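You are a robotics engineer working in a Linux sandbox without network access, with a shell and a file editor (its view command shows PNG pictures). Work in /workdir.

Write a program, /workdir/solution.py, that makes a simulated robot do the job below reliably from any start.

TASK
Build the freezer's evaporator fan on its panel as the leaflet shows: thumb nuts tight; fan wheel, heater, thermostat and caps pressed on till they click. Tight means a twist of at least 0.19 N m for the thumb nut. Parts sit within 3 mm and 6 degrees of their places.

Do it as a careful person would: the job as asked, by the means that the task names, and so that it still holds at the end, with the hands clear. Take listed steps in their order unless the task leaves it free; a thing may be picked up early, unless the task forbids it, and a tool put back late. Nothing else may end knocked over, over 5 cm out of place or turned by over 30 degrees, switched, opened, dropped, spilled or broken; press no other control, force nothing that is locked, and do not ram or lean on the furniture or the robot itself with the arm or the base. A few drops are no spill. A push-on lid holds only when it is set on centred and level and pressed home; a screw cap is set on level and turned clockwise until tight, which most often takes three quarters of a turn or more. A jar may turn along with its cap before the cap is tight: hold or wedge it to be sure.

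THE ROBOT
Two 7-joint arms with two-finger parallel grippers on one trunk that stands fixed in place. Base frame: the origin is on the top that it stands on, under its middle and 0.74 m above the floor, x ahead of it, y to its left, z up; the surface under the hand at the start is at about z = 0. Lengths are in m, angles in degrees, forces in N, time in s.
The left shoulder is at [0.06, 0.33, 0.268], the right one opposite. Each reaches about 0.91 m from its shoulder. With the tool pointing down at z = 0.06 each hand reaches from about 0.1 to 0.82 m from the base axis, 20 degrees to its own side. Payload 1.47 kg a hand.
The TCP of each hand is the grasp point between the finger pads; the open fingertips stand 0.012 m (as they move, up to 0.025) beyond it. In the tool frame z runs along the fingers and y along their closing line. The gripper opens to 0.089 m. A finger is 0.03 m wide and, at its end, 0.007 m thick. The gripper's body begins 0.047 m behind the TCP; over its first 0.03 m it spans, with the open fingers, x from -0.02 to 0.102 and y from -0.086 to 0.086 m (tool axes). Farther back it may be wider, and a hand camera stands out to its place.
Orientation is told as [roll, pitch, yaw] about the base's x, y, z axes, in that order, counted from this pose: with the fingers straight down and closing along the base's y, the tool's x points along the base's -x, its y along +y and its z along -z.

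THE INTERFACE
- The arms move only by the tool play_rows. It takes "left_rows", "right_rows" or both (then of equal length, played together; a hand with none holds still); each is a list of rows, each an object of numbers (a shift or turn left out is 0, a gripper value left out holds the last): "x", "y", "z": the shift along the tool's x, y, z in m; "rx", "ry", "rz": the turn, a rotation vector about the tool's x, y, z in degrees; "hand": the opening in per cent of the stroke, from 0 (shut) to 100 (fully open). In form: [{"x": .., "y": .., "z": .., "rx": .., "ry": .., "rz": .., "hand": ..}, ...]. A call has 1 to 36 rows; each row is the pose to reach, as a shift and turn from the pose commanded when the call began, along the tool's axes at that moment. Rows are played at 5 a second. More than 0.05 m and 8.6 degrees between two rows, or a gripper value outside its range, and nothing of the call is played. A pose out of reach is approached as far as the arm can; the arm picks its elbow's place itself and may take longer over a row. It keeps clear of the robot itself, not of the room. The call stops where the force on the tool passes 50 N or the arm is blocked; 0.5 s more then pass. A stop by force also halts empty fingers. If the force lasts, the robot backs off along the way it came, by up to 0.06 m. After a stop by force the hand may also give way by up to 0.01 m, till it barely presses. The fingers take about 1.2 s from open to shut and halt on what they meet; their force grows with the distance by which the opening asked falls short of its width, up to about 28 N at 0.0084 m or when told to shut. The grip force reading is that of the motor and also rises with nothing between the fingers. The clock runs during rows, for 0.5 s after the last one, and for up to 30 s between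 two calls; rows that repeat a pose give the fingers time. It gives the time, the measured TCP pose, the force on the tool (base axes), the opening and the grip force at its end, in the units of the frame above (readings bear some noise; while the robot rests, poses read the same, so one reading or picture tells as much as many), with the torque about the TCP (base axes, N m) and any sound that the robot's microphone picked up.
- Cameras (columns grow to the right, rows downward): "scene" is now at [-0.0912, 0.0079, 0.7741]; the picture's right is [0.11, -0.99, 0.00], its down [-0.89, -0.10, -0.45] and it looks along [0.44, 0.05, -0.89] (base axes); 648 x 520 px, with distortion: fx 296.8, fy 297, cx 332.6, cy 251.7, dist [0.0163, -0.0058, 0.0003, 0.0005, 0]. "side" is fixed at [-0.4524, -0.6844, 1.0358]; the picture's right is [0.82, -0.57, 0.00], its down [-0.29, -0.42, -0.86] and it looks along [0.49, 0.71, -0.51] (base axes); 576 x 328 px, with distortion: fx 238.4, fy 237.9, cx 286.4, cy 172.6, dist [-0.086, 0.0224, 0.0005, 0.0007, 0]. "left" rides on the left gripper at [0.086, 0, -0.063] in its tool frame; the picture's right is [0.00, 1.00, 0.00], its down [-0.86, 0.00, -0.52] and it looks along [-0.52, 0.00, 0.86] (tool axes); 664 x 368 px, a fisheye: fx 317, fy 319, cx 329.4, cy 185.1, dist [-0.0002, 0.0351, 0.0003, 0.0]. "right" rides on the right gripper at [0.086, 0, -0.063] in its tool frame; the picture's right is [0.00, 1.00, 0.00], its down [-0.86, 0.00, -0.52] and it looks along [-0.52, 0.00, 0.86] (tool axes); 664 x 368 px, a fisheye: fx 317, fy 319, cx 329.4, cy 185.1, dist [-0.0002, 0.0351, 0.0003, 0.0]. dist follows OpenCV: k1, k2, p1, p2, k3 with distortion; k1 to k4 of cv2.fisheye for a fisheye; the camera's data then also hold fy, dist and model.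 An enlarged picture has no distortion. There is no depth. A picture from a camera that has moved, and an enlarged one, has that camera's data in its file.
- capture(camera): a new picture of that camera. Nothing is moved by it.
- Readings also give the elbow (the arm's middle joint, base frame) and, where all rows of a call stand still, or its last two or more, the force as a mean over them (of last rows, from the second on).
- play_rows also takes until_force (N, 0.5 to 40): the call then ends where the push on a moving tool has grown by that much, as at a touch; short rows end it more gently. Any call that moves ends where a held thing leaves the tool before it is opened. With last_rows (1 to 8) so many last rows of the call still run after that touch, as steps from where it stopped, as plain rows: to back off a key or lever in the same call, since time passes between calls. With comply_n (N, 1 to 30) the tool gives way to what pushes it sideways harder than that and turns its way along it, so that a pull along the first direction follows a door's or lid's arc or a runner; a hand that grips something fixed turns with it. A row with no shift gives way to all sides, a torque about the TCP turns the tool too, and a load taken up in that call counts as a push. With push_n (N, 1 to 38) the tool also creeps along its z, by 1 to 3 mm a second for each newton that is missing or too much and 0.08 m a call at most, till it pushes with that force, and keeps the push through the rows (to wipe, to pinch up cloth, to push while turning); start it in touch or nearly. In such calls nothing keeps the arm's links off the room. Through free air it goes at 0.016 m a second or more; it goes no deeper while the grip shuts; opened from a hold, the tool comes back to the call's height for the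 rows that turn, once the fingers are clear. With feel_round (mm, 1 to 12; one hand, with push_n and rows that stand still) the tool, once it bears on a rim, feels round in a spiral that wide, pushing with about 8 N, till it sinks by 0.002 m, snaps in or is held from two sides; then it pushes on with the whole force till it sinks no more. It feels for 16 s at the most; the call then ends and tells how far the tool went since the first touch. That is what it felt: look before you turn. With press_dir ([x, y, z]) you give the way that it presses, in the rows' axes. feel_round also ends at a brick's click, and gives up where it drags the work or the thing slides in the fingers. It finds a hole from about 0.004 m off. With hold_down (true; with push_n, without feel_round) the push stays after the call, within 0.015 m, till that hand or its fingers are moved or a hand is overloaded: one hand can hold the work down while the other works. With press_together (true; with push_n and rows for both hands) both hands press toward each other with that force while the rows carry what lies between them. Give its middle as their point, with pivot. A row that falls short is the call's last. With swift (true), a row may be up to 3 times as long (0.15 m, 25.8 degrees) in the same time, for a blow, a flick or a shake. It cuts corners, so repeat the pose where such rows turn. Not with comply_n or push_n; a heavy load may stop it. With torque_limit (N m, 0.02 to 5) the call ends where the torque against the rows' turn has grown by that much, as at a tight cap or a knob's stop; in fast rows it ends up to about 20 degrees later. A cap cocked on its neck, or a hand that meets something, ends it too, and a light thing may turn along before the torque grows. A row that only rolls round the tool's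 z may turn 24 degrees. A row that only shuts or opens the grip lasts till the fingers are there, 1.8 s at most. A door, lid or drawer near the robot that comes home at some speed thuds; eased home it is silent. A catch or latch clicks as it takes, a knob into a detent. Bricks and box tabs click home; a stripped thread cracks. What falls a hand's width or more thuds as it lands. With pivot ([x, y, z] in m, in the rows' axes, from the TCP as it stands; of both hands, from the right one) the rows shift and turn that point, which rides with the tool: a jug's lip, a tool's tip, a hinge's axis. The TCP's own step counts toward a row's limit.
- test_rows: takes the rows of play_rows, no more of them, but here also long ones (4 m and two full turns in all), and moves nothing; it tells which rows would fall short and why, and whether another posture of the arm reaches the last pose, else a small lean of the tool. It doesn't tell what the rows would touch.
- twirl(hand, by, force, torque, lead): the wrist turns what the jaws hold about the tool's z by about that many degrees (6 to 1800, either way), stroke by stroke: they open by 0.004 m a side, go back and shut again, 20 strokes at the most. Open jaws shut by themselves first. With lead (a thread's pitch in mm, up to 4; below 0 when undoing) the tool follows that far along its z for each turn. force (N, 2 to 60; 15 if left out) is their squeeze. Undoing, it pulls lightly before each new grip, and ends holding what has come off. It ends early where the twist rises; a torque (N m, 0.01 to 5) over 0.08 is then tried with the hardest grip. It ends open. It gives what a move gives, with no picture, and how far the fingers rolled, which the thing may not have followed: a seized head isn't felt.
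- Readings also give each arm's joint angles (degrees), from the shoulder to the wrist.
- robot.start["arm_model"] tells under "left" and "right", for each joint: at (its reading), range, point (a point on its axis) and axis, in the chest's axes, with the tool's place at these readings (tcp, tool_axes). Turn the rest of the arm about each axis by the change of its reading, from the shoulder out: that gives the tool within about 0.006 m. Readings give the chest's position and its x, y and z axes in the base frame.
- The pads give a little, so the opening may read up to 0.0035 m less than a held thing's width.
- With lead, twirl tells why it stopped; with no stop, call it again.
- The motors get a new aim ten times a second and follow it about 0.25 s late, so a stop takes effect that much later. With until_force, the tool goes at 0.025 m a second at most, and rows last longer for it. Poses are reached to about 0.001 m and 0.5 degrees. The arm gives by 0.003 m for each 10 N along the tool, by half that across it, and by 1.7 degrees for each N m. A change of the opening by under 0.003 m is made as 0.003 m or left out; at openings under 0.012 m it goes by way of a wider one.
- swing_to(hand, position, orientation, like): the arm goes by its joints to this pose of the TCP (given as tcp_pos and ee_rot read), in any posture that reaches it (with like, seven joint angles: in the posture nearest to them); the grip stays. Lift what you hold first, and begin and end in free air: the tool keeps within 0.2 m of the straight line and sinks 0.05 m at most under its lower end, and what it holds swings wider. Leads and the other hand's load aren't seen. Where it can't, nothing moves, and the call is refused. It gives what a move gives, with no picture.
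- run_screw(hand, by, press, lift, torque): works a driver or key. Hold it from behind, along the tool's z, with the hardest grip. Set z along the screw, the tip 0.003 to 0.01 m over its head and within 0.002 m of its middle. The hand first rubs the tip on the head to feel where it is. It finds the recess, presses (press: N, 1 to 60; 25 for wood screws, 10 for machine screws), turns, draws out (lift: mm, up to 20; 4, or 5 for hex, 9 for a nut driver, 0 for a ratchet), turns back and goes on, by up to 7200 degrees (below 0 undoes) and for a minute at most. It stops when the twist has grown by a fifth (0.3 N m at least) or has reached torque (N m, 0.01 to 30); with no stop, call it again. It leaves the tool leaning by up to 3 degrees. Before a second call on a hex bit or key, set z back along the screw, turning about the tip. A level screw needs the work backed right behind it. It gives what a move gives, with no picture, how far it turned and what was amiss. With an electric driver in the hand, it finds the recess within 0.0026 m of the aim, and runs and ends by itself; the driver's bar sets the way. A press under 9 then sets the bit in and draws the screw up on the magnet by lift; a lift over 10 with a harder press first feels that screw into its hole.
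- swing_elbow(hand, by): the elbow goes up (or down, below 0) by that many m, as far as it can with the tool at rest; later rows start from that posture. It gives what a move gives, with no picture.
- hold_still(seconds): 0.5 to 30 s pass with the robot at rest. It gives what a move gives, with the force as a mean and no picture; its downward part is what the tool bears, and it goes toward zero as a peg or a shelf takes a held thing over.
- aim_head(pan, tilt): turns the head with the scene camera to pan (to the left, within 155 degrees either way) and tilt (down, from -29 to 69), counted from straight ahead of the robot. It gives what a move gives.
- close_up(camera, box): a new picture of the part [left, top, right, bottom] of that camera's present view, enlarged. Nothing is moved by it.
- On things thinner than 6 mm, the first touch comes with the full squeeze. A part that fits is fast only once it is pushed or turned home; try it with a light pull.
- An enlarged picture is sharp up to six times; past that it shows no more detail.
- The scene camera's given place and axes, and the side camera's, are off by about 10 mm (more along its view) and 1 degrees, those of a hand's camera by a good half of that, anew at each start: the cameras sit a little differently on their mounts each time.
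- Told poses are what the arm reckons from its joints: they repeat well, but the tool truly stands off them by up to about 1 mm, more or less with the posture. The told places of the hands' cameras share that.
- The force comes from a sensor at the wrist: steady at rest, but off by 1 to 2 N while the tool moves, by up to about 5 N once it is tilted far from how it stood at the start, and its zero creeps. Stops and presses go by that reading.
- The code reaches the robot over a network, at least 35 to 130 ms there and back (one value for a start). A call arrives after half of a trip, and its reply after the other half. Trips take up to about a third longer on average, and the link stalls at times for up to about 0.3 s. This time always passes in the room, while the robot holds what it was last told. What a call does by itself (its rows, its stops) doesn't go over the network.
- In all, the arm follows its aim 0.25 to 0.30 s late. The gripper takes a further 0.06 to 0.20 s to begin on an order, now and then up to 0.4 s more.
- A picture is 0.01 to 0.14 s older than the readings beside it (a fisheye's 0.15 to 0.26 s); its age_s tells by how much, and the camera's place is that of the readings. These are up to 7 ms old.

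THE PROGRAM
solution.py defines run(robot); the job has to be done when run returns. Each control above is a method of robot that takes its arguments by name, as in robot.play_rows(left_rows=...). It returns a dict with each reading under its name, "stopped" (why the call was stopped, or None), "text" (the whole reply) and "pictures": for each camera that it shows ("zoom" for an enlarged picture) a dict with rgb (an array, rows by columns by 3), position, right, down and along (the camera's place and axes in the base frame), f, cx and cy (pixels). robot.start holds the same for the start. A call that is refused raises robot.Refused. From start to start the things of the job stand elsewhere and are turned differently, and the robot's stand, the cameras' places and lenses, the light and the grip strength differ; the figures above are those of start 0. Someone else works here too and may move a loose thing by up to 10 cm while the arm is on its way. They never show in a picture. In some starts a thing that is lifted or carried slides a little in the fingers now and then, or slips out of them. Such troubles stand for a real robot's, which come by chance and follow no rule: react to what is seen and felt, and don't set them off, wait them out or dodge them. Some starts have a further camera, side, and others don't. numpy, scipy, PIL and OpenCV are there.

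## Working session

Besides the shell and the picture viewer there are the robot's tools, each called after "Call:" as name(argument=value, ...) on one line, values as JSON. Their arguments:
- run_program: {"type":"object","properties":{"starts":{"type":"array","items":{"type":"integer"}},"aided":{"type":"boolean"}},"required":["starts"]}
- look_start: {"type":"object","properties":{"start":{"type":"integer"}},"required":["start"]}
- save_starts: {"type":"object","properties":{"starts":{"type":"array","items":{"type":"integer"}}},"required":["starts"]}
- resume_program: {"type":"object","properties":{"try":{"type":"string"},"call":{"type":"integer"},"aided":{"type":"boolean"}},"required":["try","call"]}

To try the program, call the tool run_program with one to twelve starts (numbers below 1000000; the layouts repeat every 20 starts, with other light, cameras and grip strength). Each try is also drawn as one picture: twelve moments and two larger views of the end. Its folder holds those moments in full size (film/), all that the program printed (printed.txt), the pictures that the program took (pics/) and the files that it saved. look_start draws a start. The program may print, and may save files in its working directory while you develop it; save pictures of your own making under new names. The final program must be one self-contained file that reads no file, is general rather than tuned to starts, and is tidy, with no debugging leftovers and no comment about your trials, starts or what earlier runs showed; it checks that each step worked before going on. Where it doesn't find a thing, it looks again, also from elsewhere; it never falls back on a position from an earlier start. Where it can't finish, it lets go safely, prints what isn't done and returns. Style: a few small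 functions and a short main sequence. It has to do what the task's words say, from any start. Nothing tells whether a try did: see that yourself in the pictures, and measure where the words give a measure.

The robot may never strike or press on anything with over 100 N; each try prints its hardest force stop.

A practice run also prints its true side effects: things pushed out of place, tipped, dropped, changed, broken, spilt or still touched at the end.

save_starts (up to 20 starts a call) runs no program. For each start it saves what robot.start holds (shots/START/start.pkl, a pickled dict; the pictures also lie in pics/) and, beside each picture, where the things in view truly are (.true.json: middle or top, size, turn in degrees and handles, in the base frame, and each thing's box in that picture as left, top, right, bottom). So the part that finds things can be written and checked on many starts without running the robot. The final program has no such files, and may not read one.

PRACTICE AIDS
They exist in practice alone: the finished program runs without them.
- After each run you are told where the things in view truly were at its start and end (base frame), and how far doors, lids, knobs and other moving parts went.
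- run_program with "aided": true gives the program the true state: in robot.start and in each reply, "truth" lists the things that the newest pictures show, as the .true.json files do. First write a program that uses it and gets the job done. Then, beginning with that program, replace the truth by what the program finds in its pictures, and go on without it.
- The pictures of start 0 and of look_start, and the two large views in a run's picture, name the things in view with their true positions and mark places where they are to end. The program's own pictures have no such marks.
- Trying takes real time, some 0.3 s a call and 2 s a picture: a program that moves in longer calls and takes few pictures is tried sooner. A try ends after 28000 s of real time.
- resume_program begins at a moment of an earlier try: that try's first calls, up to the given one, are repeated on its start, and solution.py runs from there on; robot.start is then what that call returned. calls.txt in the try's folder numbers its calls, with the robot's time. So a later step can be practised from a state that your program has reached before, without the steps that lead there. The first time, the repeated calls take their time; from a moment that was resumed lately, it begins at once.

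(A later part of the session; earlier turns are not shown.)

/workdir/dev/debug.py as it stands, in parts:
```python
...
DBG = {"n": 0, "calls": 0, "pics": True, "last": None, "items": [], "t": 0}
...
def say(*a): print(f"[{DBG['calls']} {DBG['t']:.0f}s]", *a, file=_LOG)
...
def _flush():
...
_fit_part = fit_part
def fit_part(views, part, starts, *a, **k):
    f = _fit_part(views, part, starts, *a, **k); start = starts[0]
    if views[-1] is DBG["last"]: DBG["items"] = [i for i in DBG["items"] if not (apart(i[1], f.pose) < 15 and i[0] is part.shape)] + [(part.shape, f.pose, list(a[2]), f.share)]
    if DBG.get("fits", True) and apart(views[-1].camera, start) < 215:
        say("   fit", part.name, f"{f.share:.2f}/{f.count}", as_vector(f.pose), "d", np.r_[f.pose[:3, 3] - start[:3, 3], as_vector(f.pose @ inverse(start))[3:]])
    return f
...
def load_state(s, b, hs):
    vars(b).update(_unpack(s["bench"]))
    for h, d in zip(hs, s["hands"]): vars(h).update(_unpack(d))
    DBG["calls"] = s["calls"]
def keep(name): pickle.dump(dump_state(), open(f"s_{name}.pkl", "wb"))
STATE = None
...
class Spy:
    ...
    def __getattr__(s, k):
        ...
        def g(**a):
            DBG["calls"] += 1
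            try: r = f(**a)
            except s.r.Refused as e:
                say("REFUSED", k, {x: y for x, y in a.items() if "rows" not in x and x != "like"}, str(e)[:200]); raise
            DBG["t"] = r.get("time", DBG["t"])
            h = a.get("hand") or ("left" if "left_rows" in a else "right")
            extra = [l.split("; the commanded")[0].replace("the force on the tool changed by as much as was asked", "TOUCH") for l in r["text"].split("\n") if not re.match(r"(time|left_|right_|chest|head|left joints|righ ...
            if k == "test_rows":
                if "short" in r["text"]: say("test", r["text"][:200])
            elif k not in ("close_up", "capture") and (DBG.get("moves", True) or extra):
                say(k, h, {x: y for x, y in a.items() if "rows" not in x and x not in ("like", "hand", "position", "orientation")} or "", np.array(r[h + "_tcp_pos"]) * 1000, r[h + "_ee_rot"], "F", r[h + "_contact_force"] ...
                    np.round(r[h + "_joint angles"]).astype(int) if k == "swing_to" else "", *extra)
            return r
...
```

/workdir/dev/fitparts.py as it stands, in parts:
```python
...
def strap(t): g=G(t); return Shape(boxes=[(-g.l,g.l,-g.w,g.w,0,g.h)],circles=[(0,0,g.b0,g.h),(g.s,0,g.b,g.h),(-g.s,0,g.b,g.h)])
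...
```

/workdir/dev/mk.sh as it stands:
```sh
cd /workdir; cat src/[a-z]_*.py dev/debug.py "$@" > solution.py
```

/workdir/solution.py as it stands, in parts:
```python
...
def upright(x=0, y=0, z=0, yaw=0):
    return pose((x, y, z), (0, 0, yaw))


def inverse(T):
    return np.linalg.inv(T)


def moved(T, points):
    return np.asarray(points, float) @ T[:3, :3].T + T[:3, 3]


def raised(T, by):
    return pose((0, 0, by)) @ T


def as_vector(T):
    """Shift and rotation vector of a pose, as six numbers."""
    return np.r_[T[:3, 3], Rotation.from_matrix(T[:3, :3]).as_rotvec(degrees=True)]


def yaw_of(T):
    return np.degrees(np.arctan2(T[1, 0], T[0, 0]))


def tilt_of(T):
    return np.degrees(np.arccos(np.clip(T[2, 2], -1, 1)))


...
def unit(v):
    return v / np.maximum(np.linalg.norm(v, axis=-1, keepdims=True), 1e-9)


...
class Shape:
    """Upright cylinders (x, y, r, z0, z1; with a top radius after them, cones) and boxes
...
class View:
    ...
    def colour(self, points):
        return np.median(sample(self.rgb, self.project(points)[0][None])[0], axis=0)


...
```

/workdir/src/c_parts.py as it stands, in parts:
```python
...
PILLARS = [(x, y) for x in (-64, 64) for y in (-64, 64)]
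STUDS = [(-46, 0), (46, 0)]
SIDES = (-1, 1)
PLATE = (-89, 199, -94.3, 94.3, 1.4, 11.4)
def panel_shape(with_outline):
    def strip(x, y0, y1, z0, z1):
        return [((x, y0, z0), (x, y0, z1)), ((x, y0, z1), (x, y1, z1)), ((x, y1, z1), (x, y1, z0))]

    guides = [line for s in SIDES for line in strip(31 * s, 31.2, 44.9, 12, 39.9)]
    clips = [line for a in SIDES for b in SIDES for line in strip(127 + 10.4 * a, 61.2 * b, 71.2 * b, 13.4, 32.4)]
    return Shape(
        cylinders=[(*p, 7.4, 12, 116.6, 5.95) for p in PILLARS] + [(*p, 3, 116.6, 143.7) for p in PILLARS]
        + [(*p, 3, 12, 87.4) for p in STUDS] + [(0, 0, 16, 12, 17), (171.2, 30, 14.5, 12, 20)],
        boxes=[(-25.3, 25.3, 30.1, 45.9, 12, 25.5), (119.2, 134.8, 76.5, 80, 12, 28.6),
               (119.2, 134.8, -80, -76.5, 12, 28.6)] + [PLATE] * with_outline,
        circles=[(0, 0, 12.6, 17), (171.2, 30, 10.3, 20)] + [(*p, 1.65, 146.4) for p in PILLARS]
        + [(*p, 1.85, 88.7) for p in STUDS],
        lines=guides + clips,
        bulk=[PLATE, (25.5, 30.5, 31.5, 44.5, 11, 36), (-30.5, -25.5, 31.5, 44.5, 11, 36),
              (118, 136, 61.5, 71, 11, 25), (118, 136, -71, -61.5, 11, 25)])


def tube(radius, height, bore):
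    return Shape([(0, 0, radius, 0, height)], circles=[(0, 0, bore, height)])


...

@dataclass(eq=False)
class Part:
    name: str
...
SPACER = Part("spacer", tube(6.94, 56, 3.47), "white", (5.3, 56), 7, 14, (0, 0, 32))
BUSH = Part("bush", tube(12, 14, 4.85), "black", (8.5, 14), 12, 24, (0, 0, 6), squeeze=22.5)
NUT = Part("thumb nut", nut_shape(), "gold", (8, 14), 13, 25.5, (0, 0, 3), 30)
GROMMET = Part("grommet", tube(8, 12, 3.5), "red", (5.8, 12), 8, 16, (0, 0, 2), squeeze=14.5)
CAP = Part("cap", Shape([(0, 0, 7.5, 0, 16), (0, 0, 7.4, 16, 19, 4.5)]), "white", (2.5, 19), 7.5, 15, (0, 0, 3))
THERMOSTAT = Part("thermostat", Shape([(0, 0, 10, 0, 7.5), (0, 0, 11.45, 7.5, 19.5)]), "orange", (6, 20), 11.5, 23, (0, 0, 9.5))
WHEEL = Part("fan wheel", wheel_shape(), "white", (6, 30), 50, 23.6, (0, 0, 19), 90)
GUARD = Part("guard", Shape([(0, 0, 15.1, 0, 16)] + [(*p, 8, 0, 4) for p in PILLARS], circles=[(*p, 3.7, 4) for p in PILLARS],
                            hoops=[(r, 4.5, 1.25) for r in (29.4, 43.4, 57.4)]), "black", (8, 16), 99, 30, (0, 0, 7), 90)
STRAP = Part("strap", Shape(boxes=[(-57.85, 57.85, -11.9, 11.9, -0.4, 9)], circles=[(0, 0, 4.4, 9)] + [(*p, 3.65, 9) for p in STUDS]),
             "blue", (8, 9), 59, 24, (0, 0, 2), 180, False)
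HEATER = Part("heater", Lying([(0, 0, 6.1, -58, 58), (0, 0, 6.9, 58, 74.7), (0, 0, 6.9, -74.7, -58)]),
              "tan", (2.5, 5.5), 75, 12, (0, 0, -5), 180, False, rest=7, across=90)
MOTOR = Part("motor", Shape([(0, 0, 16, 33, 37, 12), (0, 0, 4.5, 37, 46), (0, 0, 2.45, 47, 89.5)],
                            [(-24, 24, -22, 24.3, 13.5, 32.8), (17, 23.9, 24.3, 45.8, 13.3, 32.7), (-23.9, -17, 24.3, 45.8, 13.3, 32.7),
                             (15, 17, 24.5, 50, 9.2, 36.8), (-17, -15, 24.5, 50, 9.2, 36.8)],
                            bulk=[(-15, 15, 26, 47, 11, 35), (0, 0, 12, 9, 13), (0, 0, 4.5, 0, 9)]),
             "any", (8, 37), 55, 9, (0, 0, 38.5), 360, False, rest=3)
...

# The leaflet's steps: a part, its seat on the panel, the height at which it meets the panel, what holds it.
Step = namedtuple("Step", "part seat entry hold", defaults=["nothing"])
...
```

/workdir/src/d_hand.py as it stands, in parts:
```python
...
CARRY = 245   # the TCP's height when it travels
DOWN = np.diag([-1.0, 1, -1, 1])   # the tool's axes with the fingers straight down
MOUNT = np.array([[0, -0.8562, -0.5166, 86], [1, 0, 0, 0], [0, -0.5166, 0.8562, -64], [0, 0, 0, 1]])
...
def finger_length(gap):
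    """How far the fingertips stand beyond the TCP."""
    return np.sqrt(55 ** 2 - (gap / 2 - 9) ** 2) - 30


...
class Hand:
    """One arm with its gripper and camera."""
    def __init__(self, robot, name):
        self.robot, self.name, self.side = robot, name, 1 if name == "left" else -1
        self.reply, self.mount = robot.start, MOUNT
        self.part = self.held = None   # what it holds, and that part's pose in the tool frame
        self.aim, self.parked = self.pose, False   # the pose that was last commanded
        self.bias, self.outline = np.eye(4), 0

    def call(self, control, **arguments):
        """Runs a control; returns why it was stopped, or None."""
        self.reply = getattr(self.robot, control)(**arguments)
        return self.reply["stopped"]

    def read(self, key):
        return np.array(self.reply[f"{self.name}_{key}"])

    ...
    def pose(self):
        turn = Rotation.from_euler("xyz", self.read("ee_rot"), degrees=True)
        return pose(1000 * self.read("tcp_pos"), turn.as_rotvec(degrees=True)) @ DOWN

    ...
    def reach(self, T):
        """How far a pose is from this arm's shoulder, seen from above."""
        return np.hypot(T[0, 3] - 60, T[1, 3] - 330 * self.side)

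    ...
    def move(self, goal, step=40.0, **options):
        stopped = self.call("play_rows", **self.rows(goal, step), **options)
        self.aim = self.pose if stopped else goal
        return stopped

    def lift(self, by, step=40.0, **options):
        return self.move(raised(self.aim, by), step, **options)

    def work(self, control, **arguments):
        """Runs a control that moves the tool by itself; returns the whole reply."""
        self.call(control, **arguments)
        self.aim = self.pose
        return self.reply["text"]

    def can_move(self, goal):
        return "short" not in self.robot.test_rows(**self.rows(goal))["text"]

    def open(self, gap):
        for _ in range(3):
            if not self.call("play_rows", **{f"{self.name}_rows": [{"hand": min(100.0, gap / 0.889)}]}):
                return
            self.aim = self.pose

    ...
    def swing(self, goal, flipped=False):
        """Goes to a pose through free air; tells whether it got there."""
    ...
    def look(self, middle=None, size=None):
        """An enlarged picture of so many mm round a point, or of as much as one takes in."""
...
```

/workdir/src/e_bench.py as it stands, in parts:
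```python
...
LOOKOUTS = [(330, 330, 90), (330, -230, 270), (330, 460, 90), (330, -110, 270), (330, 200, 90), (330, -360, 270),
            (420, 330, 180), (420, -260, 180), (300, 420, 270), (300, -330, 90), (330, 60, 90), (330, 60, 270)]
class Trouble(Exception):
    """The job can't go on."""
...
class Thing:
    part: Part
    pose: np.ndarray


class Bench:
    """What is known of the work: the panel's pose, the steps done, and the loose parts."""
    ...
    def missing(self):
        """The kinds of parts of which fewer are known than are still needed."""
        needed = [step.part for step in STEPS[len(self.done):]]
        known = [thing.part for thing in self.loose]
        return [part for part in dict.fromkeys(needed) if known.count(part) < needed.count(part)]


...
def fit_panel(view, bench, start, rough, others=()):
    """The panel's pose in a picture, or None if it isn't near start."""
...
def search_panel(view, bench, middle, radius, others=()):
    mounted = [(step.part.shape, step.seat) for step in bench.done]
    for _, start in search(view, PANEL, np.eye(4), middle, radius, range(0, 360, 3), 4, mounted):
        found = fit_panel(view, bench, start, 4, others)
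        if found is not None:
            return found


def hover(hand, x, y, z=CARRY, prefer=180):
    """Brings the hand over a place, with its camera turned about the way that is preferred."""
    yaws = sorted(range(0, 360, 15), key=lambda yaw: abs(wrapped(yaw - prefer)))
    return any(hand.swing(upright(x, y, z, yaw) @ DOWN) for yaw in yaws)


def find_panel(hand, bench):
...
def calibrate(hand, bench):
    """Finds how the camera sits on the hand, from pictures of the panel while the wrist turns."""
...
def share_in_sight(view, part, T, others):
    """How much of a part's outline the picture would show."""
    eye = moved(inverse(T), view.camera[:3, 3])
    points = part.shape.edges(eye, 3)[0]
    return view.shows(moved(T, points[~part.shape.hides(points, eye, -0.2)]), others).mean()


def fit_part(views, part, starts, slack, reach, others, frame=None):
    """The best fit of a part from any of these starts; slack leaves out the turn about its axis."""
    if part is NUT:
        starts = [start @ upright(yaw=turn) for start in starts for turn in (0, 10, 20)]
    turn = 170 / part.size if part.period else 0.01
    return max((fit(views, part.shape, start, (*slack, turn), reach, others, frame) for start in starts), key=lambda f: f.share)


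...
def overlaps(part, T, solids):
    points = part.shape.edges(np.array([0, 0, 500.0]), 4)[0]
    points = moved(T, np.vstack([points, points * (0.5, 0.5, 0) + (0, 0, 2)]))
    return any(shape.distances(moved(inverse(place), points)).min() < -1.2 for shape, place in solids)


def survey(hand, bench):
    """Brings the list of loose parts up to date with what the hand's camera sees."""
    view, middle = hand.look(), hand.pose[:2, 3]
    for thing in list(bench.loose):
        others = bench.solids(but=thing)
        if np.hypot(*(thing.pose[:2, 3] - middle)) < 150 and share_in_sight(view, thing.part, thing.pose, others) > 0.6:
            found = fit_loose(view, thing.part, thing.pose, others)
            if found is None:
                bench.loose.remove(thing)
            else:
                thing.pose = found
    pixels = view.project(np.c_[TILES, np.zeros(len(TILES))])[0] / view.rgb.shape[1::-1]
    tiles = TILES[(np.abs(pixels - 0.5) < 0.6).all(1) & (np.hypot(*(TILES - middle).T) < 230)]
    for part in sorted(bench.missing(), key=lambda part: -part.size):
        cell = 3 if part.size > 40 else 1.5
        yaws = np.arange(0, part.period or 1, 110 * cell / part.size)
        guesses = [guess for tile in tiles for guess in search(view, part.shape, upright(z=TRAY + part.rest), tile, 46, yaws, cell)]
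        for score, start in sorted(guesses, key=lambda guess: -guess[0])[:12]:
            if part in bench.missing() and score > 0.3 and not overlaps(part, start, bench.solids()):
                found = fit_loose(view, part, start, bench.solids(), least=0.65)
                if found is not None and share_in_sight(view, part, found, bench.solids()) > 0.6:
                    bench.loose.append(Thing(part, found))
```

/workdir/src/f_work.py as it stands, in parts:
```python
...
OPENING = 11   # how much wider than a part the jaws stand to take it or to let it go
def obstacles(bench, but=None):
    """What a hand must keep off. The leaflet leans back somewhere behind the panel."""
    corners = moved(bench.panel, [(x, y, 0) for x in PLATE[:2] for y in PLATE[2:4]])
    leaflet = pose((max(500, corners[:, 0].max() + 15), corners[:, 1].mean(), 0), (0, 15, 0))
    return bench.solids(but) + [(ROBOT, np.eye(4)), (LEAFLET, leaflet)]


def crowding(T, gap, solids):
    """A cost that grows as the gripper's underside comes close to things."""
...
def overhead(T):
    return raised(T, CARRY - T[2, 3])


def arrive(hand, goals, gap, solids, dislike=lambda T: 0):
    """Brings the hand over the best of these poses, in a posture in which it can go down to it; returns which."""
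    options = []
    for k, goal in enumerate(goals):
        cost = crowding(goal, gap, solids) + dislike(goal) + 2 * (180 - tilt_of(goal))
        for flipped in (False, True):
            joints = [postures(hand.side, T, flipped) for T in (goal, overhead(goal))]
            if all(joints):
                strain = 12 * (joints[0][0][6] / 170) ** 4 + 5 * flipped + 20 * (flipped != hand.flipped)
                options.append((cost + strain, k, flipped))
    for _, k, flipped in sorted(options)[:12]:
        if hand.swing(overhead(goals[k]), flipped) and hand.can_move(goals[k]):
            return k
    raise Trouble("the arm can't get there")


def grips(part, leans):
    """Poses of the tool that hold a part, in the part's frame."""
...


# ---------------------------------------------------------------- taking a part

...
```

```bash
cd /workdir; cp -r src dev/src_v1; python3 - <<'E'
p='src/c_parts.py'; s=open(p).read()
a=s.index('    guides = ['); b=s.index('def tube')
s=s[:a]+'''    guides = [line for s in SIDES for line in strip(30.9 * s, 31, 44.9, 12, 39.5)]
    clips = [line for a in SIDES for b in SIDES for line in strip(127 + 10.3 * a, 61.1 * b, 70.9 * b, 13.4, 31.9)]
    return Shape(
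        cylinders=[(*p, 7.37, 12, 116, 5.93) for p in PILLARS] + [(*p, 3, 116, 142.8) for p in PILLARS]
        + [(*p, 3, 12, 86.9) for p in STUDS] + [(0, 0, 16, 12, 17.1), (171, 30, 14.5, 12, 19.8)],
        boxes=[(-26, 26, 30.1, 45.9, 12, 25.2), (119.2, 134.8, 76.2, 79.9, 12, 28.6),
               (119.2, 134.8, -79.9, -76.2, 12, 28.6)] + [PLATE] * with_outline,
        circles=[(0, 0, 12.55, 17.1), (171, 30, 10.3, 19.8)] + [(*p, 1.65, 145) for p in PILLARS]
        + [(*p, 1.95, 88.3) for p in STUDS],
        lines=guides + clips,
        bulk=[PLATE, (25.5, 30.5, 31.5, 44.5, 11, 36), (-30.5, -25.5, 31.5, 44.5, 11, 36),
              (118, 136, 61.5, 71, 11, 25), (118, 136, -71, -61.5, 11, 25)])


'''+s[b:]
a=s.index("# The leaflet's steps")
s=s[:a]+'''# The leaflet's steps: a part, its seat on the panel, the height at which it has to be lined up with it,
# what makes it fast, and the height of the motor's shaft if it has to get over that first.
Step = namedtuple("Step", "part seat entry hold shaft", defaults=["nothing", 0])
STEPS = [
    *[Step(SPACER, upright(*p, 12), 88.3) for p in STUDS],
    Step(BUSH, upright(0, 0, 12), 17),
    Step(MOTOR, upright(0, 0, 17), 26),
    Step(BUSH, upright(0, 0, 54), 63, shaft=108),
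    Step(STRAP, upright(0, 0, 68), 88.3, shaft=108),
    *[Step(NUT, upright(*p, 77), 88.3, "thread") for p in STUDS],
    Step(WHEEL, upright(0, 0, 93), 108, "click"),
    Step(THERMOSTAT, upright(171, 30, 13), 21, "click"),
    Step(HEATER, upright(127, 0, 27.5), 38, "click"),
    *[Step(GROMMET, upright(*p, 116), 145) for p in PILLARS],
    Step(GUARD, upright(0, 0, 128.8), 145),
    *[Step(CAP, upright(*p, 132.5), 145, "click") for p in PILLARS],
]
'''
open(p,'w').write(s)

p='src/e_bench.py'; s=open(p).read()
s=s.replace('''    part: Part
    pose: np.ndarray
''','''    part: Part
    pose: np.ndarray
    tries: int = 0
''')
s=s.replace('''    points = moved(T, np.vstack([points, points * (0.5, 0.5, 0) + (0, 0, 2)]))''','''    points = moved(T, np.vstack([points] + [points * (0.5, 0.5, 0) + (0, 0, z) for z in (1, 2.5, 4)]))''')
s=s.replace('''                if found is not None and share_in_sight(view, part, found, bench.solids()) > 0.6:
                    bench.loose.append(Thing(part, found))''','''                if found is not None and not overlaps(part, found, bench.solids()):
                    if share_in_sight(view, part, found, bench.solids()) > 0.6:
                        bench.loose.append(Thing(part, found))''')
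open(p,'w').write(s)

p='src/d_hand.py'; s=open(p).read()
s=s.replace('''        self.bias, self.outline = np.eye(4), 0
''','''        self.bias, self.outline, self.origin, self.clicked = np.eye(4), 0, None, False
''')
s=s.replace('''        return self.reply["stopped"]
''','''        self.clicked |= "snap" in self.reply["text"] or "click" in self.reply["text"]
        return self.reply["stopped"]
''')
open(p,'w').write(s)

p='src/f_work.py'; s=open(p).read()
s=s.replace('''    for _, k, flipped in sorted(options)[:12]:
        if hand.swing(overhead(goals[k]), flipped) and hand.can_move(goals[k]):
            return k
    raise Trouble("the arm can't get there")
''','''    for _, k, flipped in sorted(options)[:30]:
        if hand.swing(overhead(goals[k]), flipped) and hand.can_move(goals[k]):
            return k
    raise Setback("the arm can't get there")
''')
a=s.index('# ---------------------------------------------------------------- taking a part')
s=s[:a]+'''# ---------------------------------------------------------------- the part in the hand

def look_at(hand, part, T, margin, aside=0):
    middle = moved(T, (0, 0, part.patch[1] / 2)) + aside * hand.pose[:3, 1]
    return hand.look(middle, 2 * (max(part.size, part.patch[1] / 2) + margin))


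def fit_held(hand, bench, margin=8, slides=((0, 0, 0),)):
    """The held part's fit, in the tool frame, begun from where these slides (x, z, turn) would have left it."""
    part, tips = hand.part, upright(z=finger_length(hand.part.width) - 5)
    views = [look_at(hand, part, hand.pose @ hand.held, margin, aside) for aside in ((-50, 50) if part.size > 80 else (0,))]
    starts = [hand.pose @ tips @ pose((x, 0, z), (0, turn, 0)) @ inverse(tips) @ hand.held for x, z, turn in slides]
    found = fit_part(views, part, starts, (2, 0.7, 2, 0.5, 2), 1.5, bench.solids(), hand.pose @ tips)
    return found._replace(pose=inverse(hand.pose) @ found.pose)


def gauge_held(hand, bench):
    """A squeezed part looks smaller, so farther off. Its height, known while it still stands, tells by how much."""
    found = fit_held(hand, bench)
    middle = np.array([0, 0, hand.part.patch[1] / 2])
    sight = moved(found.pose, middle) - hand.mount[:3, 3]
    hand.bias = pose(sight * (moved(hand.held, middle) - moved(found.pose, middle))[2] / sight[2])
    hand.held, hand.outline = hand.bias @ found.pose, found.share * found.count


def measure_held(hand, bench):
    """Measures how the part sits between the fingers."""
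    found = fit_held(hand, bench)
    if found.share * found.count < 0.75 * hand.outline:
        slides = [(x, z, turn) for x in range(-6, 7, 3) for z in range(-9, 10, 3) for turn in (-10, 0, 10)]
        wider = fit_held(hand, bench, 18, slides)
        found = wider if wider.share > found.share + 0.08 else found
    if found.share < 0.45 or hand.gap < hand.part.width - 4:
        hand.part = None
        raise Setback("the part slipped out of the fingers")
    hand.held = hand.bias @ found.pose


def take(hand, bench, thing):
    """Picks a loose part up."""
    part, gap = thing.part, thing.part.width + OPENING
    options = grips(part, (0, -12) if hand.reach(thing.pose) < 150 and part is not NUT else (0,))
    grip = options[arrive(hand, [thing.pose @ option for option in options], gap, obstacles(bench, thing))]
    planned = crowding(thing.pose @ grip, gap, obstacles(bench, thing))
    survey(hand, bench)
    if thing not in bench.loose or crowding(thing.pose @ grip, gap, obstacles(bench, thing)) > 2 * planned + 20:
        raise Setback("things no longer lie as they did")
    hand.open(gap)
    hand.move(raised(thing.pose @ grip, 40))
    found = fit_loose(look_at(hand, part, thing.pose, 15), part, thing.pose, bench.solids(but=thing))
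    bench.loose.remove(thing)
    if found is None or hand.move(found @ grip, 5, until_force=6):
        raise Setback("the fingers did not get to the part")
    hand.open(part.squeeze)
    if abs(hand.gap - part.width) > 4:
        hand.open(gap)
        raise Setback("the fingers missed the part")
    hand.part, hand.held, hand.clicked = part, inverse(hand.pose) @ found, False
    hand.origin = found if found[2, 3] < 15 else hand.origin
    gauge_held(hand, bench)
    hand.lift(20, 8)
    withdraw(hand)


def withdraw(hand):
    if hand.aim[2, 3] < CARRY - 5:
        hand.move(overhead(hand.aim))


def let_go(hand, part):
    hand.open(part.width + OPENING)
    hand.part = None
    hand.lift(25, 10)


def put_back(hand, bench):
    """Sets the held part down where it was taken."""
    part = hand.part
    places = [hand.origin @ upright(yaw=turn) for turn in range(0, 360, part.period or 15)]
    place = places[arrive(hand, [T @ inverse(hand.held) for T in places], part.width + OPENING, obstacles(bench))]
    hand.move(raised(place, 25) @ inverse(hand.held))
    measure_held(hand, bench)
    hand.move(raised(place, -1) @ inverse(hand.held), 2, until_force=4)
    let_go(hand, part)
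    bench.loose.append(Thing(part, place))
    withdraw(hand)


# ---------------------------------------------------------------- putting it on

NUDGES = [(0, 0), (0, 0)] + [(r * np.cos(a), r * np.sin(a)) for r in (0.9, 1.7) for a in np.radians((0, 180, 60, 240, 120, 300))]


def measure_panel(hand, bench, rough=0):
    view, held = hand.look(), [(hand.part.shape, hand.pose @ hand.held)] if hand.part else []
    found = fit_panel(view, bench, bench.panel, rough, held)
    if found is None:
        found = search_panel(view, bench, bench.panel[:2, 3], 130, held)
    if found is None:
        raise Setback("the panel is not where it was")
    bench.panel = found


def height(hand, bench):
    """The held part's height in the panel's frame."""
    return (inverse(bench.panel) @ hand.pose @ hand.held)[2, 3]


def over_seat(hand, bench, seat, z):
    """The tool's pose that has the held part at this height over a seat."""
    return bench.panel @ raised(seat, z - seat[2, 3]) @ inverse(hand.held)


def line_up(hand, bench, step):
    """Brings the held part just over its seat; returns the seat, turned as the part is."""
    def facing_away(T):
        return 4 * (1 + unit(moved(bench.panel, (20, 0, 0)) - T[:3, 3]) @ T[:3, 0])

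    seats = [step.seat @ upright(yaw=turn) for turn in range(0, 360, step.part.period or 15)]
    goals = [over_seat(hand, bench, seat, seat[2, 3]) for seat in seats]
    seat = seats[arrive(hand, goals, step.part.width + OPENING, obstacles(bench), facing_away)]
    top = max(step.entry, step.shaft)
    for rough, z, pace in ((1.5, top + 28, 40), (0, top + 5, 8)):
        measure_held(hand, bench)
        measure_panel(hand, bench, rough)
        hand.move(over_seat(hand, bench, seat, z), pace)
    if step.shaft:
        hand.move(over_seat(hand, bench, seat, step.entry + 4), 3, until_force=5)
    return seat


def push_home(hand):
    """Pushes harder and harder till the part clicks."""
    for force in (12, 20, 28, 36):
        if not hand.clicked:
            hand.lift(-6 - 0.4 * force, 0.8, until_force=force)
    return hand.clicked


def slide_on(hand, bench, step, seat):
    """Lowers the held part onto its seat, trying round about it where the part is blocked."""
    low = seat[2, 3]
    for nudge in NUDGES:
        measure_held(hand, bench)
        measure_panel(hand, bench)
        aim = upright(*nudge) @ seat
        for z, pace in ((step.entry + 1.5, 1), (max(step.entry - 4, low - 1), 0.8), (low + 3, 2.5), (low - 1.5, 0.8)):
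            if z < height(hand, bench) and hand.move(over_seat(hand, bench, aim, z), pace, until_force=6):
                break
        if step.hold == "thread" or step.hold == "click" and push_home(hand):
            return
        if step.part.squeeze:
            measure_held(hand, bench)
        if step.hold == "nothing" and height(hand, bench) < low + 2:
            return
        hand.move(over_seat(hand, bench, aim, step.entry + 4), 4)
    raise Setback("the part does not go on")


def measure_seated(hand, bench, step, seat, heights=(0, 3, 6)):
    """The part's pose against its seat, looked for at these heights over it."""
    measure_panel(hand, bench)
    starts = [bench.panel @ raised(seat, z) for z in heights]
    view = look_at(hand, step.part, starts[0], 10 + max(heights) / 2)
    found = fit_part([view], step.part, starts, (1, 1, 2, 2, 2), 1.5, bench.solids())
    if found.share < 0.45 or found.count < 30:
        raise Setback("the part is not on its seat")
    return inverse(bench.panel @ seat) @ found.pose


def sits_right(off):
    return np.hypot(*off[:2, 3]) < 2.5 and off[2, 3] < 2.2 and tilt_of(off) < 4


def tighten(hand, bench, step, seat):
    """Runs a nut down its stud and tightens it on the strap."""
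    tight = 0
    for _ in range(10):
        hand.work("twirl", hand=hand.name, by=720, force=15, torque=0.28, lead=1.5)
        hand.part, stopped = None, hand.reply["stopped"] or ""
        off = measure_seated(hand, bench, step, seat, range(0, 13, 2))
        tight = tight + 1 if "torque" in stopped and sits_right(off) else 0
        if tight == 2:
            return
        turn = yaw_of(inverse(bench.panel @ seat) @ hand.pose @ DOWN)
        hand.move(bench.panel @ seat @ upright(z=off[2, 3] + NUT.tips[2] + finger_length(NUT.width), yaw=turn) @ DOWN, 3)
    raise Trouble("a thumb nut does not get tight")


def put_on(hand, bench, step):
    """Puts the held part on, makes it fast, and sees that it sits right."""
    seat = line_up(hand, bench, step)
    slide_on(hand, bench, step, seat)
    if step.hold == "thread":
        tighten(hand, bench, step, seat)
    let_go(hand, step.part)
    off = measure_seated(hand, bench, step, seat)
    if not sits_right(off):
        bench.loose.append(Thing(step.part, bench.panel @ seat @ off))
        raise Setback("the part sits askew")
    bench.done.append(step)
    withdraw(hand)
'''
open(p,'w').write(s)
p='src/e_bench.py'; s=open(p).read()
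s=s.replace('''@dataclass(eq=False)
class Thing''','''class Setback(Trouble):
    """This go at a step has failed."""


@dataclass(eq=False)
class Thing''')
open(p,'w').write(s)
open('src/g_main.py','w').write('''

# ---------------------------------------------------------------- the job

def park(hand):
    if not hand.parked:
        withdraw(hand)
        hand.parked = hover(hand, 240, 520 * hand.side, 300)


def call_up(hands, hand):
    """Gets the other arm out of this one's way."""
    park(next(other for other in hands if other is not hand))
    return hand


def get_ready(hands, bench):
    left, right = hands
    find_panel(call_up(hands, right), bench)
    for hand in (right, left):
        calibrate(call_up(hands, hand), bench)
        x, y, yaw = next(place for place in LOOKOUTS if place[1] * hand.side > 0)
        hover(hand, x, y, CARRY, yaw)
        survey(hand, bench)


def locate(hands, bench, part):
    """A loose part of this kind, the one that is easiest to get at; looks round till one is known."""
    def awkwardness(thing):
        solids = obstacles(bench, thing)
        return 30 * thing.tries + min(crowding(thing.pose @ grip, part.width + OPENING, solids) for grip in grips(part, (0,)))

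    for x, y, yaw in sorted(LOOKOUTS, key=lambda place: hands[place[1] < 100].parked):
        if any(thing.part is part for thing in bench.loose):
            return min((thing for thing in bench.loose if thing.part is part), key=awkwardness)
        if hover(call_up(hands, hands[y < 100]), x, y, CARRY, yaw):
            survey(hands[y < 100], bench)
    raise Trouble(f"no {part.name} was found")


def do_step(hands, bench, step):
    for _ in range(8):
        thing = locate(hands, bench, step.part)
        hand = call_up(hands, min(hands, key=lambda hand: max(hand.reach(thing.pose), hand.reach(bench.panel @ step.seat))))
        thing.tries += 1
        try:
            take(hand, bench, thing)
            return put_on(hand, bench, step)
        except Setback as setback:
            print(f"{step.part.name}: {setback}")
            clear(hand, bench)
    raise Trouble(f"the {step.part.name} could not be put on")


def clear(hand, bench):
    """Gets the hand up and empty."""
    withdraw(hand)
    if hand.part:
        try:
            put_back(hand, bench)
        except Setback:
            withdraw(hand)


def run(robot):
    hands, bench = [Hand(robot, "left"), Hand(robot, "right")], Bench()
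    try:
        get_ready(hands, bench)
        for step in STEPS:
            do_step(hands, bench, step)
        print("The fan is built.")
    except (Trouble, robot.Refused) as trouble:
        print(f"Stopped: {trouble}. Not put on:", ", ".join(step.part.name for step in STEPS[len(bench.done):]))
    for hand in hands:
        clear(hand, bench)
        park(hand)
''')
open('dev/e9.py','w').write('''
_run, _ready, _step, _seated, _print, _loose, _slide = run, get_ready, do_step, measure_seated, print, fit_loose, slide_on
def print(*a, **k):
    if "file" not in k: say("PRINT", *a); a = (f"[{DBG['calls']}]",) + a
    _print(*a, **k)
def get_ready(hands, bench):
    if STATE: return load_state(STATE, bench, hands)
    DBG["fits"] = False; _ready(hands, bench); DBG["fits"] = True
    say("mounts", [as_vector(h.mount @ inverse(MOUNT)) for h in hands], as_vector(bench.panel), [p.name for p in bench.missing()])
def do_step(hands, bench, step):
    k = [i for i, s in enumerate(STEPS) if s is step][0]
    if k < len(bench.done) or k >= LAST: return
    say("=====", k, step.part.name); keep(k); _step(hands, bench, step)
def measure_seated(hand, bench, step, seat, *a):
    off = _seated(hand, bench, step, seat, *a)
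    c = (inverse(bench.panel @ seat) @ hand.pose)[:3, :3]
    say("SEATED", step.part.name, as_vector(off), "tool", c.T @ off[:3, 3]); return off
def slide_on(hand, bench, step, seat):
    try: _slide(hand, bench, step, seat)
    finally: hand.part and say("HEIGHT", step.part.name, round(height(hand, bench) - seat[2, 3], 2))
def fit_loose(view, part, start, others, slack=3.0, least=0.55):
    T = _loose(view, part, start, others, slack, least)
    if T is not None and least > 0.6:
        f = DBG["lastfit"]; r, h = part.patch; a = np.arange(12) * np.pi / 6
        say("NEW", part.name, f"{f.share:.2f}/{f.count}", np.round(T[:3, 3], 1), view.colour(moved(T, np.c_[r * np.cos(a), r * np.sin(a), 0 * a + h])).round(), np.median(view.rgb).round())
    return T
LAST = 20
def run(robot):
    try: _run(Spy(robot))
    finally: _flush(); say("END", f"cpu {time.process_time():.0f}")
''')
p='dev/debug.py'; s=open(p).read()
s=s.replace("f = _fit_part(views, part, starts, *a, **k); start = starts[0]","f = DBG['lastfit'] = _fit_part(views, part, starts, *a, **k); start = starts[len(starts) // 2 if len(starts) > 20 else 0]")
s=s.replace('''"F", r[h + "_contact_force"]''','''"F", r[h + "_contact_force"]''')
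open(p,'w').write(s)
E
sed -i 's/        if any(thing.part is part for thing in bench.loose):\n            return/XX/' src/g_main.py; sh dev/mk.sh dev/e9.py; python3 -c "
import os; os.chdir('/tmp'); exec(open('/workdir/solution.py').read())"
```

```text
(no output)
```

Call:
run_program(starts=[0,1,2,4])

```text
start 0: the program ran to its end; ended at 352 s after 205 calls; force stops 2, the hardest at 56 N; side effects: none; picture: runs/024_start0/film.png
truly, at the start (base frame, m): fan panel middle [0.262, 0.03, 0.073], turned 167.0 degrees; motor bush middle [0.341, 0.46, 0.011], turned -89.0 degrees; motor bush middle [0.343, 0.402, 0.011], turned -89.0 degrees; fan motor middle [0.379, 0.318, 0.053], turned -89.0 degrees; long spacer middle [0.401, 0.463, 0.032], turned -89.0 degrees; long spacer middle [0.403, 0.408, 0.032], turned -89.0 degrees; motor strap middle [0.234, 0.339, 0.009], turned -89.0 degrees; fan guard middle [0.426, -0.24, 0.012], turned -90.0 degrees; red grommet middle [0.41, -0.338, 0.01], turned 13.0 degrees; red grommet middle [0.311, -0.341, 0.01], turned -90.0 degrees; red grommet middle [0.238, -0.292, 0.01], turned 40.0 degrees; red grommet middle [0.249, -0.36, 0.01], turned 146.0 degrees; thumb nut middle [0.283, 0.455, 0.011], turned -89.0 degrees; thumb nut middle [0.227, 0.454, 0.011], turned -89.0 degrees; evaporator fan wheel middle [0.27, -0.214, 0.019], turned -90.0 degrees; push cap middle [0.288, 0.37, 0.014], turned -89.0 degrees
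truly, at the end (base frame, m): fan panel middle [0.265, 0.029, 0.073], turned 167.0 degrees; motor bush middle [0.315, 0.016, 0.033], turned -126.0 degrees; motor bush middle [0.318, 0.015, 0.019], turned -148.0 degrees; fan motor middle [0.378, 0.325, 0.053], turned -88.0 degrees; long spacer middle [0.273, 0.027, 0.04], turned 168.0 degrees; long spacer middle [0.363, 0.006, 0.04], turned 168.0 degrees; motor strap middle [0.233, 0.344, 0.009], turned -88.0 degrees; fan guard middle [0.426, -0.24, 0.012], turned -90.0 degrees; red grommet middle [0.41, -0.338, 0.01], turned 13.0 degrees; red grommet middle [0.311, -0.341, 0.01], turned -90.0 degrees; red grommet middle [0.238, -0.292, 0.01], turned 40.0 degrees; red grommet middle [0.249, -0.36, 0.01], turned 146.0 degrees; thumb nut middle [0.281, 0.461, 0.011], turned -88.0 degrees; thumb nut middle [0.225, 0.459, 0.011], turned -88.0 degrees; evaporator fan wheel middle [0.27, -0.214, 0.019], turned -90.0 degrees; push cap middle [0.287, 0.376, 0.014], turned -88.0 degrees
[115] bush: the part sits askew
[159] bush: the panel is not where it was
[172] bush: things no longer lie as they did
[178] bush: the fingers did not get to the part
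[204] Stopped: no bush was found. Not put on: bush, motor, bush, strap, thumb nut, thumb nut, fan wheel, thermostat, heater, grommet, grommet, grommet, grommet, guard, cap, cap, cap, cap

start 1: the program ran to its end; ended at 505 s after 256 calls; force stops 0; side effects: fan motor is still touched; picture: runs/024_start1/film.png
truly, at the start (base frame, m): fan panel middle [0.266, 0.055, 0.073], turned 13.0 degrees; motor bush middle [0.375, 0.446, 0.011], turned -90.0 degrees; motor bush middle [0.375, 0.388, 0.011], turned -90.0 degrees; fan motor middle [0.41, 0.303, 0.053], turned -90.0 degrees; long spacer middle [0.435, 0.449, 0.032], turned -90.0 degrees; long spacer middle [0.435, 0.394, 0.032], turned -90.0 degrees; motor strap middle [0.266, 0.327, 0.009], turned -90.0 degrees; fan guard middle [0.426, -0.24, 0.012], turned -90.0 degrees; red grommet middle [0.31, -0.384, 0.01], turned 134.0 degrees; red grommet middle [0.334, -0.336, 0.01], turned 144.0 degrees; red grommet middle [0.259, -0.298, 0.01], turned -132.0 degrees; red grommet middle [0.307, -0.3, 0.01], turned -101.0 degrees; thumb nut middle [0.317, 0.443, 0.011], turned -90.0 degrees; thumb nut middle [0.261, 0.442, 0.011], turned -90.0 degrees; evaporator fan wheel middle [0.27, -0.214, 0.019], turned -90.0 degrees; push cap middle [0.32, 0.358, 0.014], turned -90.0 degrees
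truly, at the end (base frame, m): fan panel middle [0.266, 0.055, 0.073], turned 13.0 degrees; motor bush middle [0.374, 0.446, 0.011], turned -90.0 degrees; motor bush middle [0.213, 0.043, 0.022], turned -116.0 degrees; fan motor middle [0.237, 0.534, 0.267], turned 17.0 degrees; long spacer middle [0.257, 0.053, 0.04], turned 163.0 degrees; long spacer middle [0.167, 0.032, 0.04], turned 164.0 degrees; motor strap middle [0.265, 0.328, 0.009], turned -90.0 degrees; fan guard middle [0.426, -0.24, 0.012], turned -90.0 degrees; red grommet middle [0.31, -0.384, 0.01], turned 134.0 degrees; red grommet middle [0.334, -0.336, 0.01], turned 144.0 degrees; red grommet middle [0.259, -0.298, 0.01], turned -132.0 degrees; red grommet middle [0.307, -0.3, 0.01], turned -101.0 degrees; thumb nut middle [0.316, 0.443, 0.011], turned -90.0 degrees; thumb nut middle [0.26, 0.442, 0.011], turned -90.0 degrees; evaporator fan wheel middle [0.27, -0.214, 0.019], turned -90.0 degrees; push cap middle [0.32, 0.358, 0.014], turned -90.0 degrees
[223] motor: the part does not go on
[255] Stopped: no motor was found. Not put on: motor, bush, strap, thumb nut, thumb nut, fan wheel, thermostat, heater, grommet, grommet, grommet, grommet, guard, cap, cap, cap, cap

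start 2: the program ran to its end; ended at 405 s after 230 calls; force stops 0; side effects: none; picture: runs/024_start2/film.png
truly, at the start (base frame, m): fan panel middle [0.232, 0.028, 0.073], turned -170.0 degrees; motor bush middle [0.363, 0.401, 0.011], turned -101.0 degrees; motor bush middle [0.352, 0.344, 0.011], turned -101.0 degrees; fan motor middle [0.37, 0.255, 0.053], turned -101.0 degrees; long spacer middle [0.423, 0.392, 0.032], turned -101.0 degrees; long spacer middle [0.412, 0.338, 0.032], turned -101.0 degrees; motor strap middle [0.233, 0.306, 0.009], turned -101.0 degrees; fan guard middle [0.426, -0.24, 0.012], turned -90.0 degrees; red grommet middle [0.294, -0.334, 0.01], turned -153.0 degrees; red grommet middle [0.319, -0.397, 0.01], turned -119.0 degrees; red grommet middle [0.374, -0.338, 0.01], turned -23.0 degrees; red grommet middle [0.279, -0.389, 0.01], turned -7.0 degrees; thumb nut middle [0.306, 0.409, 0.011], turned -101.0 degrees; thumb nut middle [0.251, 0.42, 0.011], turned -101.0 degrees; evaporator fan wheel middle [0.27, -0.214, 0.019], turned -90.0 degrees; push cap middle [0.293, 0.325, 0.014], turned -101.0 degrees
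truly, at the end (base frame, m): fan panel middle [0.232, 0.028, 0.073], turned -170.0 degrees; motor bush middle [0.363, 0.401, 0.011], turned -100.0 degrees; motor bush middle [0.286, 0.038, 0.021], turned -144.0 degrees; fan motor middle [0.37, 0.255, 0.053], turned -101.0 degrees; long spacer middle [0.331, 0.047, 0.04], turned 179.0 degrees; long spacer middle [0.241, 0.03, 0.04], turned -166.0 degrees; motor strap middle [0.233, 0.306, 0.009], turned -101.0 degrees; fan guard middle [0.426, -0.24, 0.012], turned -90.0 degrees; red grommet middle [0.294, -0.334, 0.01], turned -153.0 degrees; red grommet middle [0.319, -0.397, 0.01], turned -119.0 degrees; red grommet middle [0.374, -0.338, 0.01], turned -23.0 degrees; red grommet middle [0.279, -0.389, 0.01], turned -7.0 degrees; thumb nut middle [0.306, 0.409, 0.011], turned -101.0 degrees; thumb nut middle [0.251, 0.42, 0.011], turned -101.0 degrees; evaporator fan wheel middle [0.27, -0.214, 0.019], turned -90.0 degrees; push cap middle [0.293, 0.325, 0.014], turned -101.0 degrees
[111] bush: the part slipped out of the fingers
[127] bush: the part slipped out of the fingers
[144] bush: the part slipped out of the fingers
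[161] bush: the part slipped out of the fingers
[178] bush: the part slipped out of the fingers
[195] bush: the part slipped out of the fingers
[212] bush: the part slipped out of the fingers
[229] bush: the part slipped out of the fingers
[229] Stopped: the bush could not be put on. Not put on: bush, motor, bush, strap, thumb nut, thumb nut, fan wheel, thermostat, heater, grommet, grommet, grommet, grommet, guard, cap, cap, cap, cap

start 4: the program ran to its end; ended at 544 s after 307 calls; force stops 0; side effects: none; picture: runs/024_start4/film.png
truly, at the start (base frame, m): fan panel middle [0.384, 0.032, 0.073], turned -78.0 degrees; motor bush middle [0.325, 0.436, 0.011], turned -90.0 degrees; motor bush middle [0.325, 0.378, 0.011], turned -90.0 degrees; fan motor middle [0.359, 0.294, 0.053], turned -90.0 degrees; long spacer middle [0.385, 0.439, 0.032], turned -90.0 degrees; long spacer middle [0.385, 0.384, 0.032], turned -90.0 degrees; motor strap middle [0.215, 0.318, 0.009], turned -90.0 degrees; fan guard middle [0.426, -0.24, 0.012], turned -90.0 degrees; red grommet middle [0.308, -0.38, 0.01], turned 131.0 degrees; red grommet middle [0.396, -0.347, 0.01], turned 144.0 degrees; red grommet middle [0.238, -0.317, 0.01], turned 81.0 degrees; red grommet middle [0.271, -0.341, 0.01], turned -90.0 degrees; thumb nut middle [0.267, 0.433, 0.011], turned -90.0 degrees; thumb nut middle [0.211, 0.433, 0.011], turned -90.0 degrees; evaporator fan wheel middle [0.27, -0.214, 0.019], turned -90.0 degrees; push cap middle [0.27, 0.348, 0.014], turned -90.0 degrees
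truly, at the end (base frame, m): fan panel middle [0.384, 0.032, 0.073], turned -78.0 degrees; motor bush middle [0.373, 0.086, 0.019], turned 169.0 degrees; motor bush middle [0.374, 0.084, 0.033], turned -146.0 degrees; fan motor middle [0.359, 0.294, 0.053], turned -90.0 degrees; long spacer middle [0.382, 0.04, 0.04], turned -79.0 degrees; long spacer middle [0.364, 0.131, 0.04], turned -138.0 degrees; motor strap middle [0.215, 0.32, 0.009], turned -90.0 degrees; fan guard middle [0.426, -0.24, 0.012], turned -90.0 degrees; red grommet middle [0.308, -0.38, 0.01], turned 131.0 degrees; red grommet middle [0.396, -0.347, 0.01], turned 144.0 degrees; red grommet middle [0.238, -0.317, 0.01], turned 81.0 degrees; red grommet middle [0.271, -0.341, 0.01], turned -90.0 degrees; thumb nut middle [0.268, 0.435, 0.011], turned -90.0 degrees; thumb nut middle [0.212, 0.435, 0.011], turned -90.0 degrees; evaporator fan wheel middle [0.27, -0.214, 0.019], turned -90.0 degrees; push cap middle [0.27, 0.35, 0.014], turned -90.0 degrees
[118] bush: the part slipped out of the fingers
[149] bush: the part slipped out of the fingers
[274] bush: the part does not go on
[306] Stopped: no bush was found. Not put on: bush, motor, bush, strap, thumb nut, thumb nut, fan wheel, thermostat, heater, grommet, grommet, grommet, grommet, guard, cap, cap, cap, cap
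```

```bash
cd /workdir; ls runs
```

```text
002_start3
003_start3
004_start3
005_start3
006_start3
007_start1
008_start19
008_start3
008_start8
009_start3
010_start3
011_start3
012_start3
013_start3
014_start3
015_start3
016_start3
017_start3
018_start3
019_start3
020_start3
021_start3
022_start3
023_start3
024_start0
024_start1
024_start2
024_start4
```

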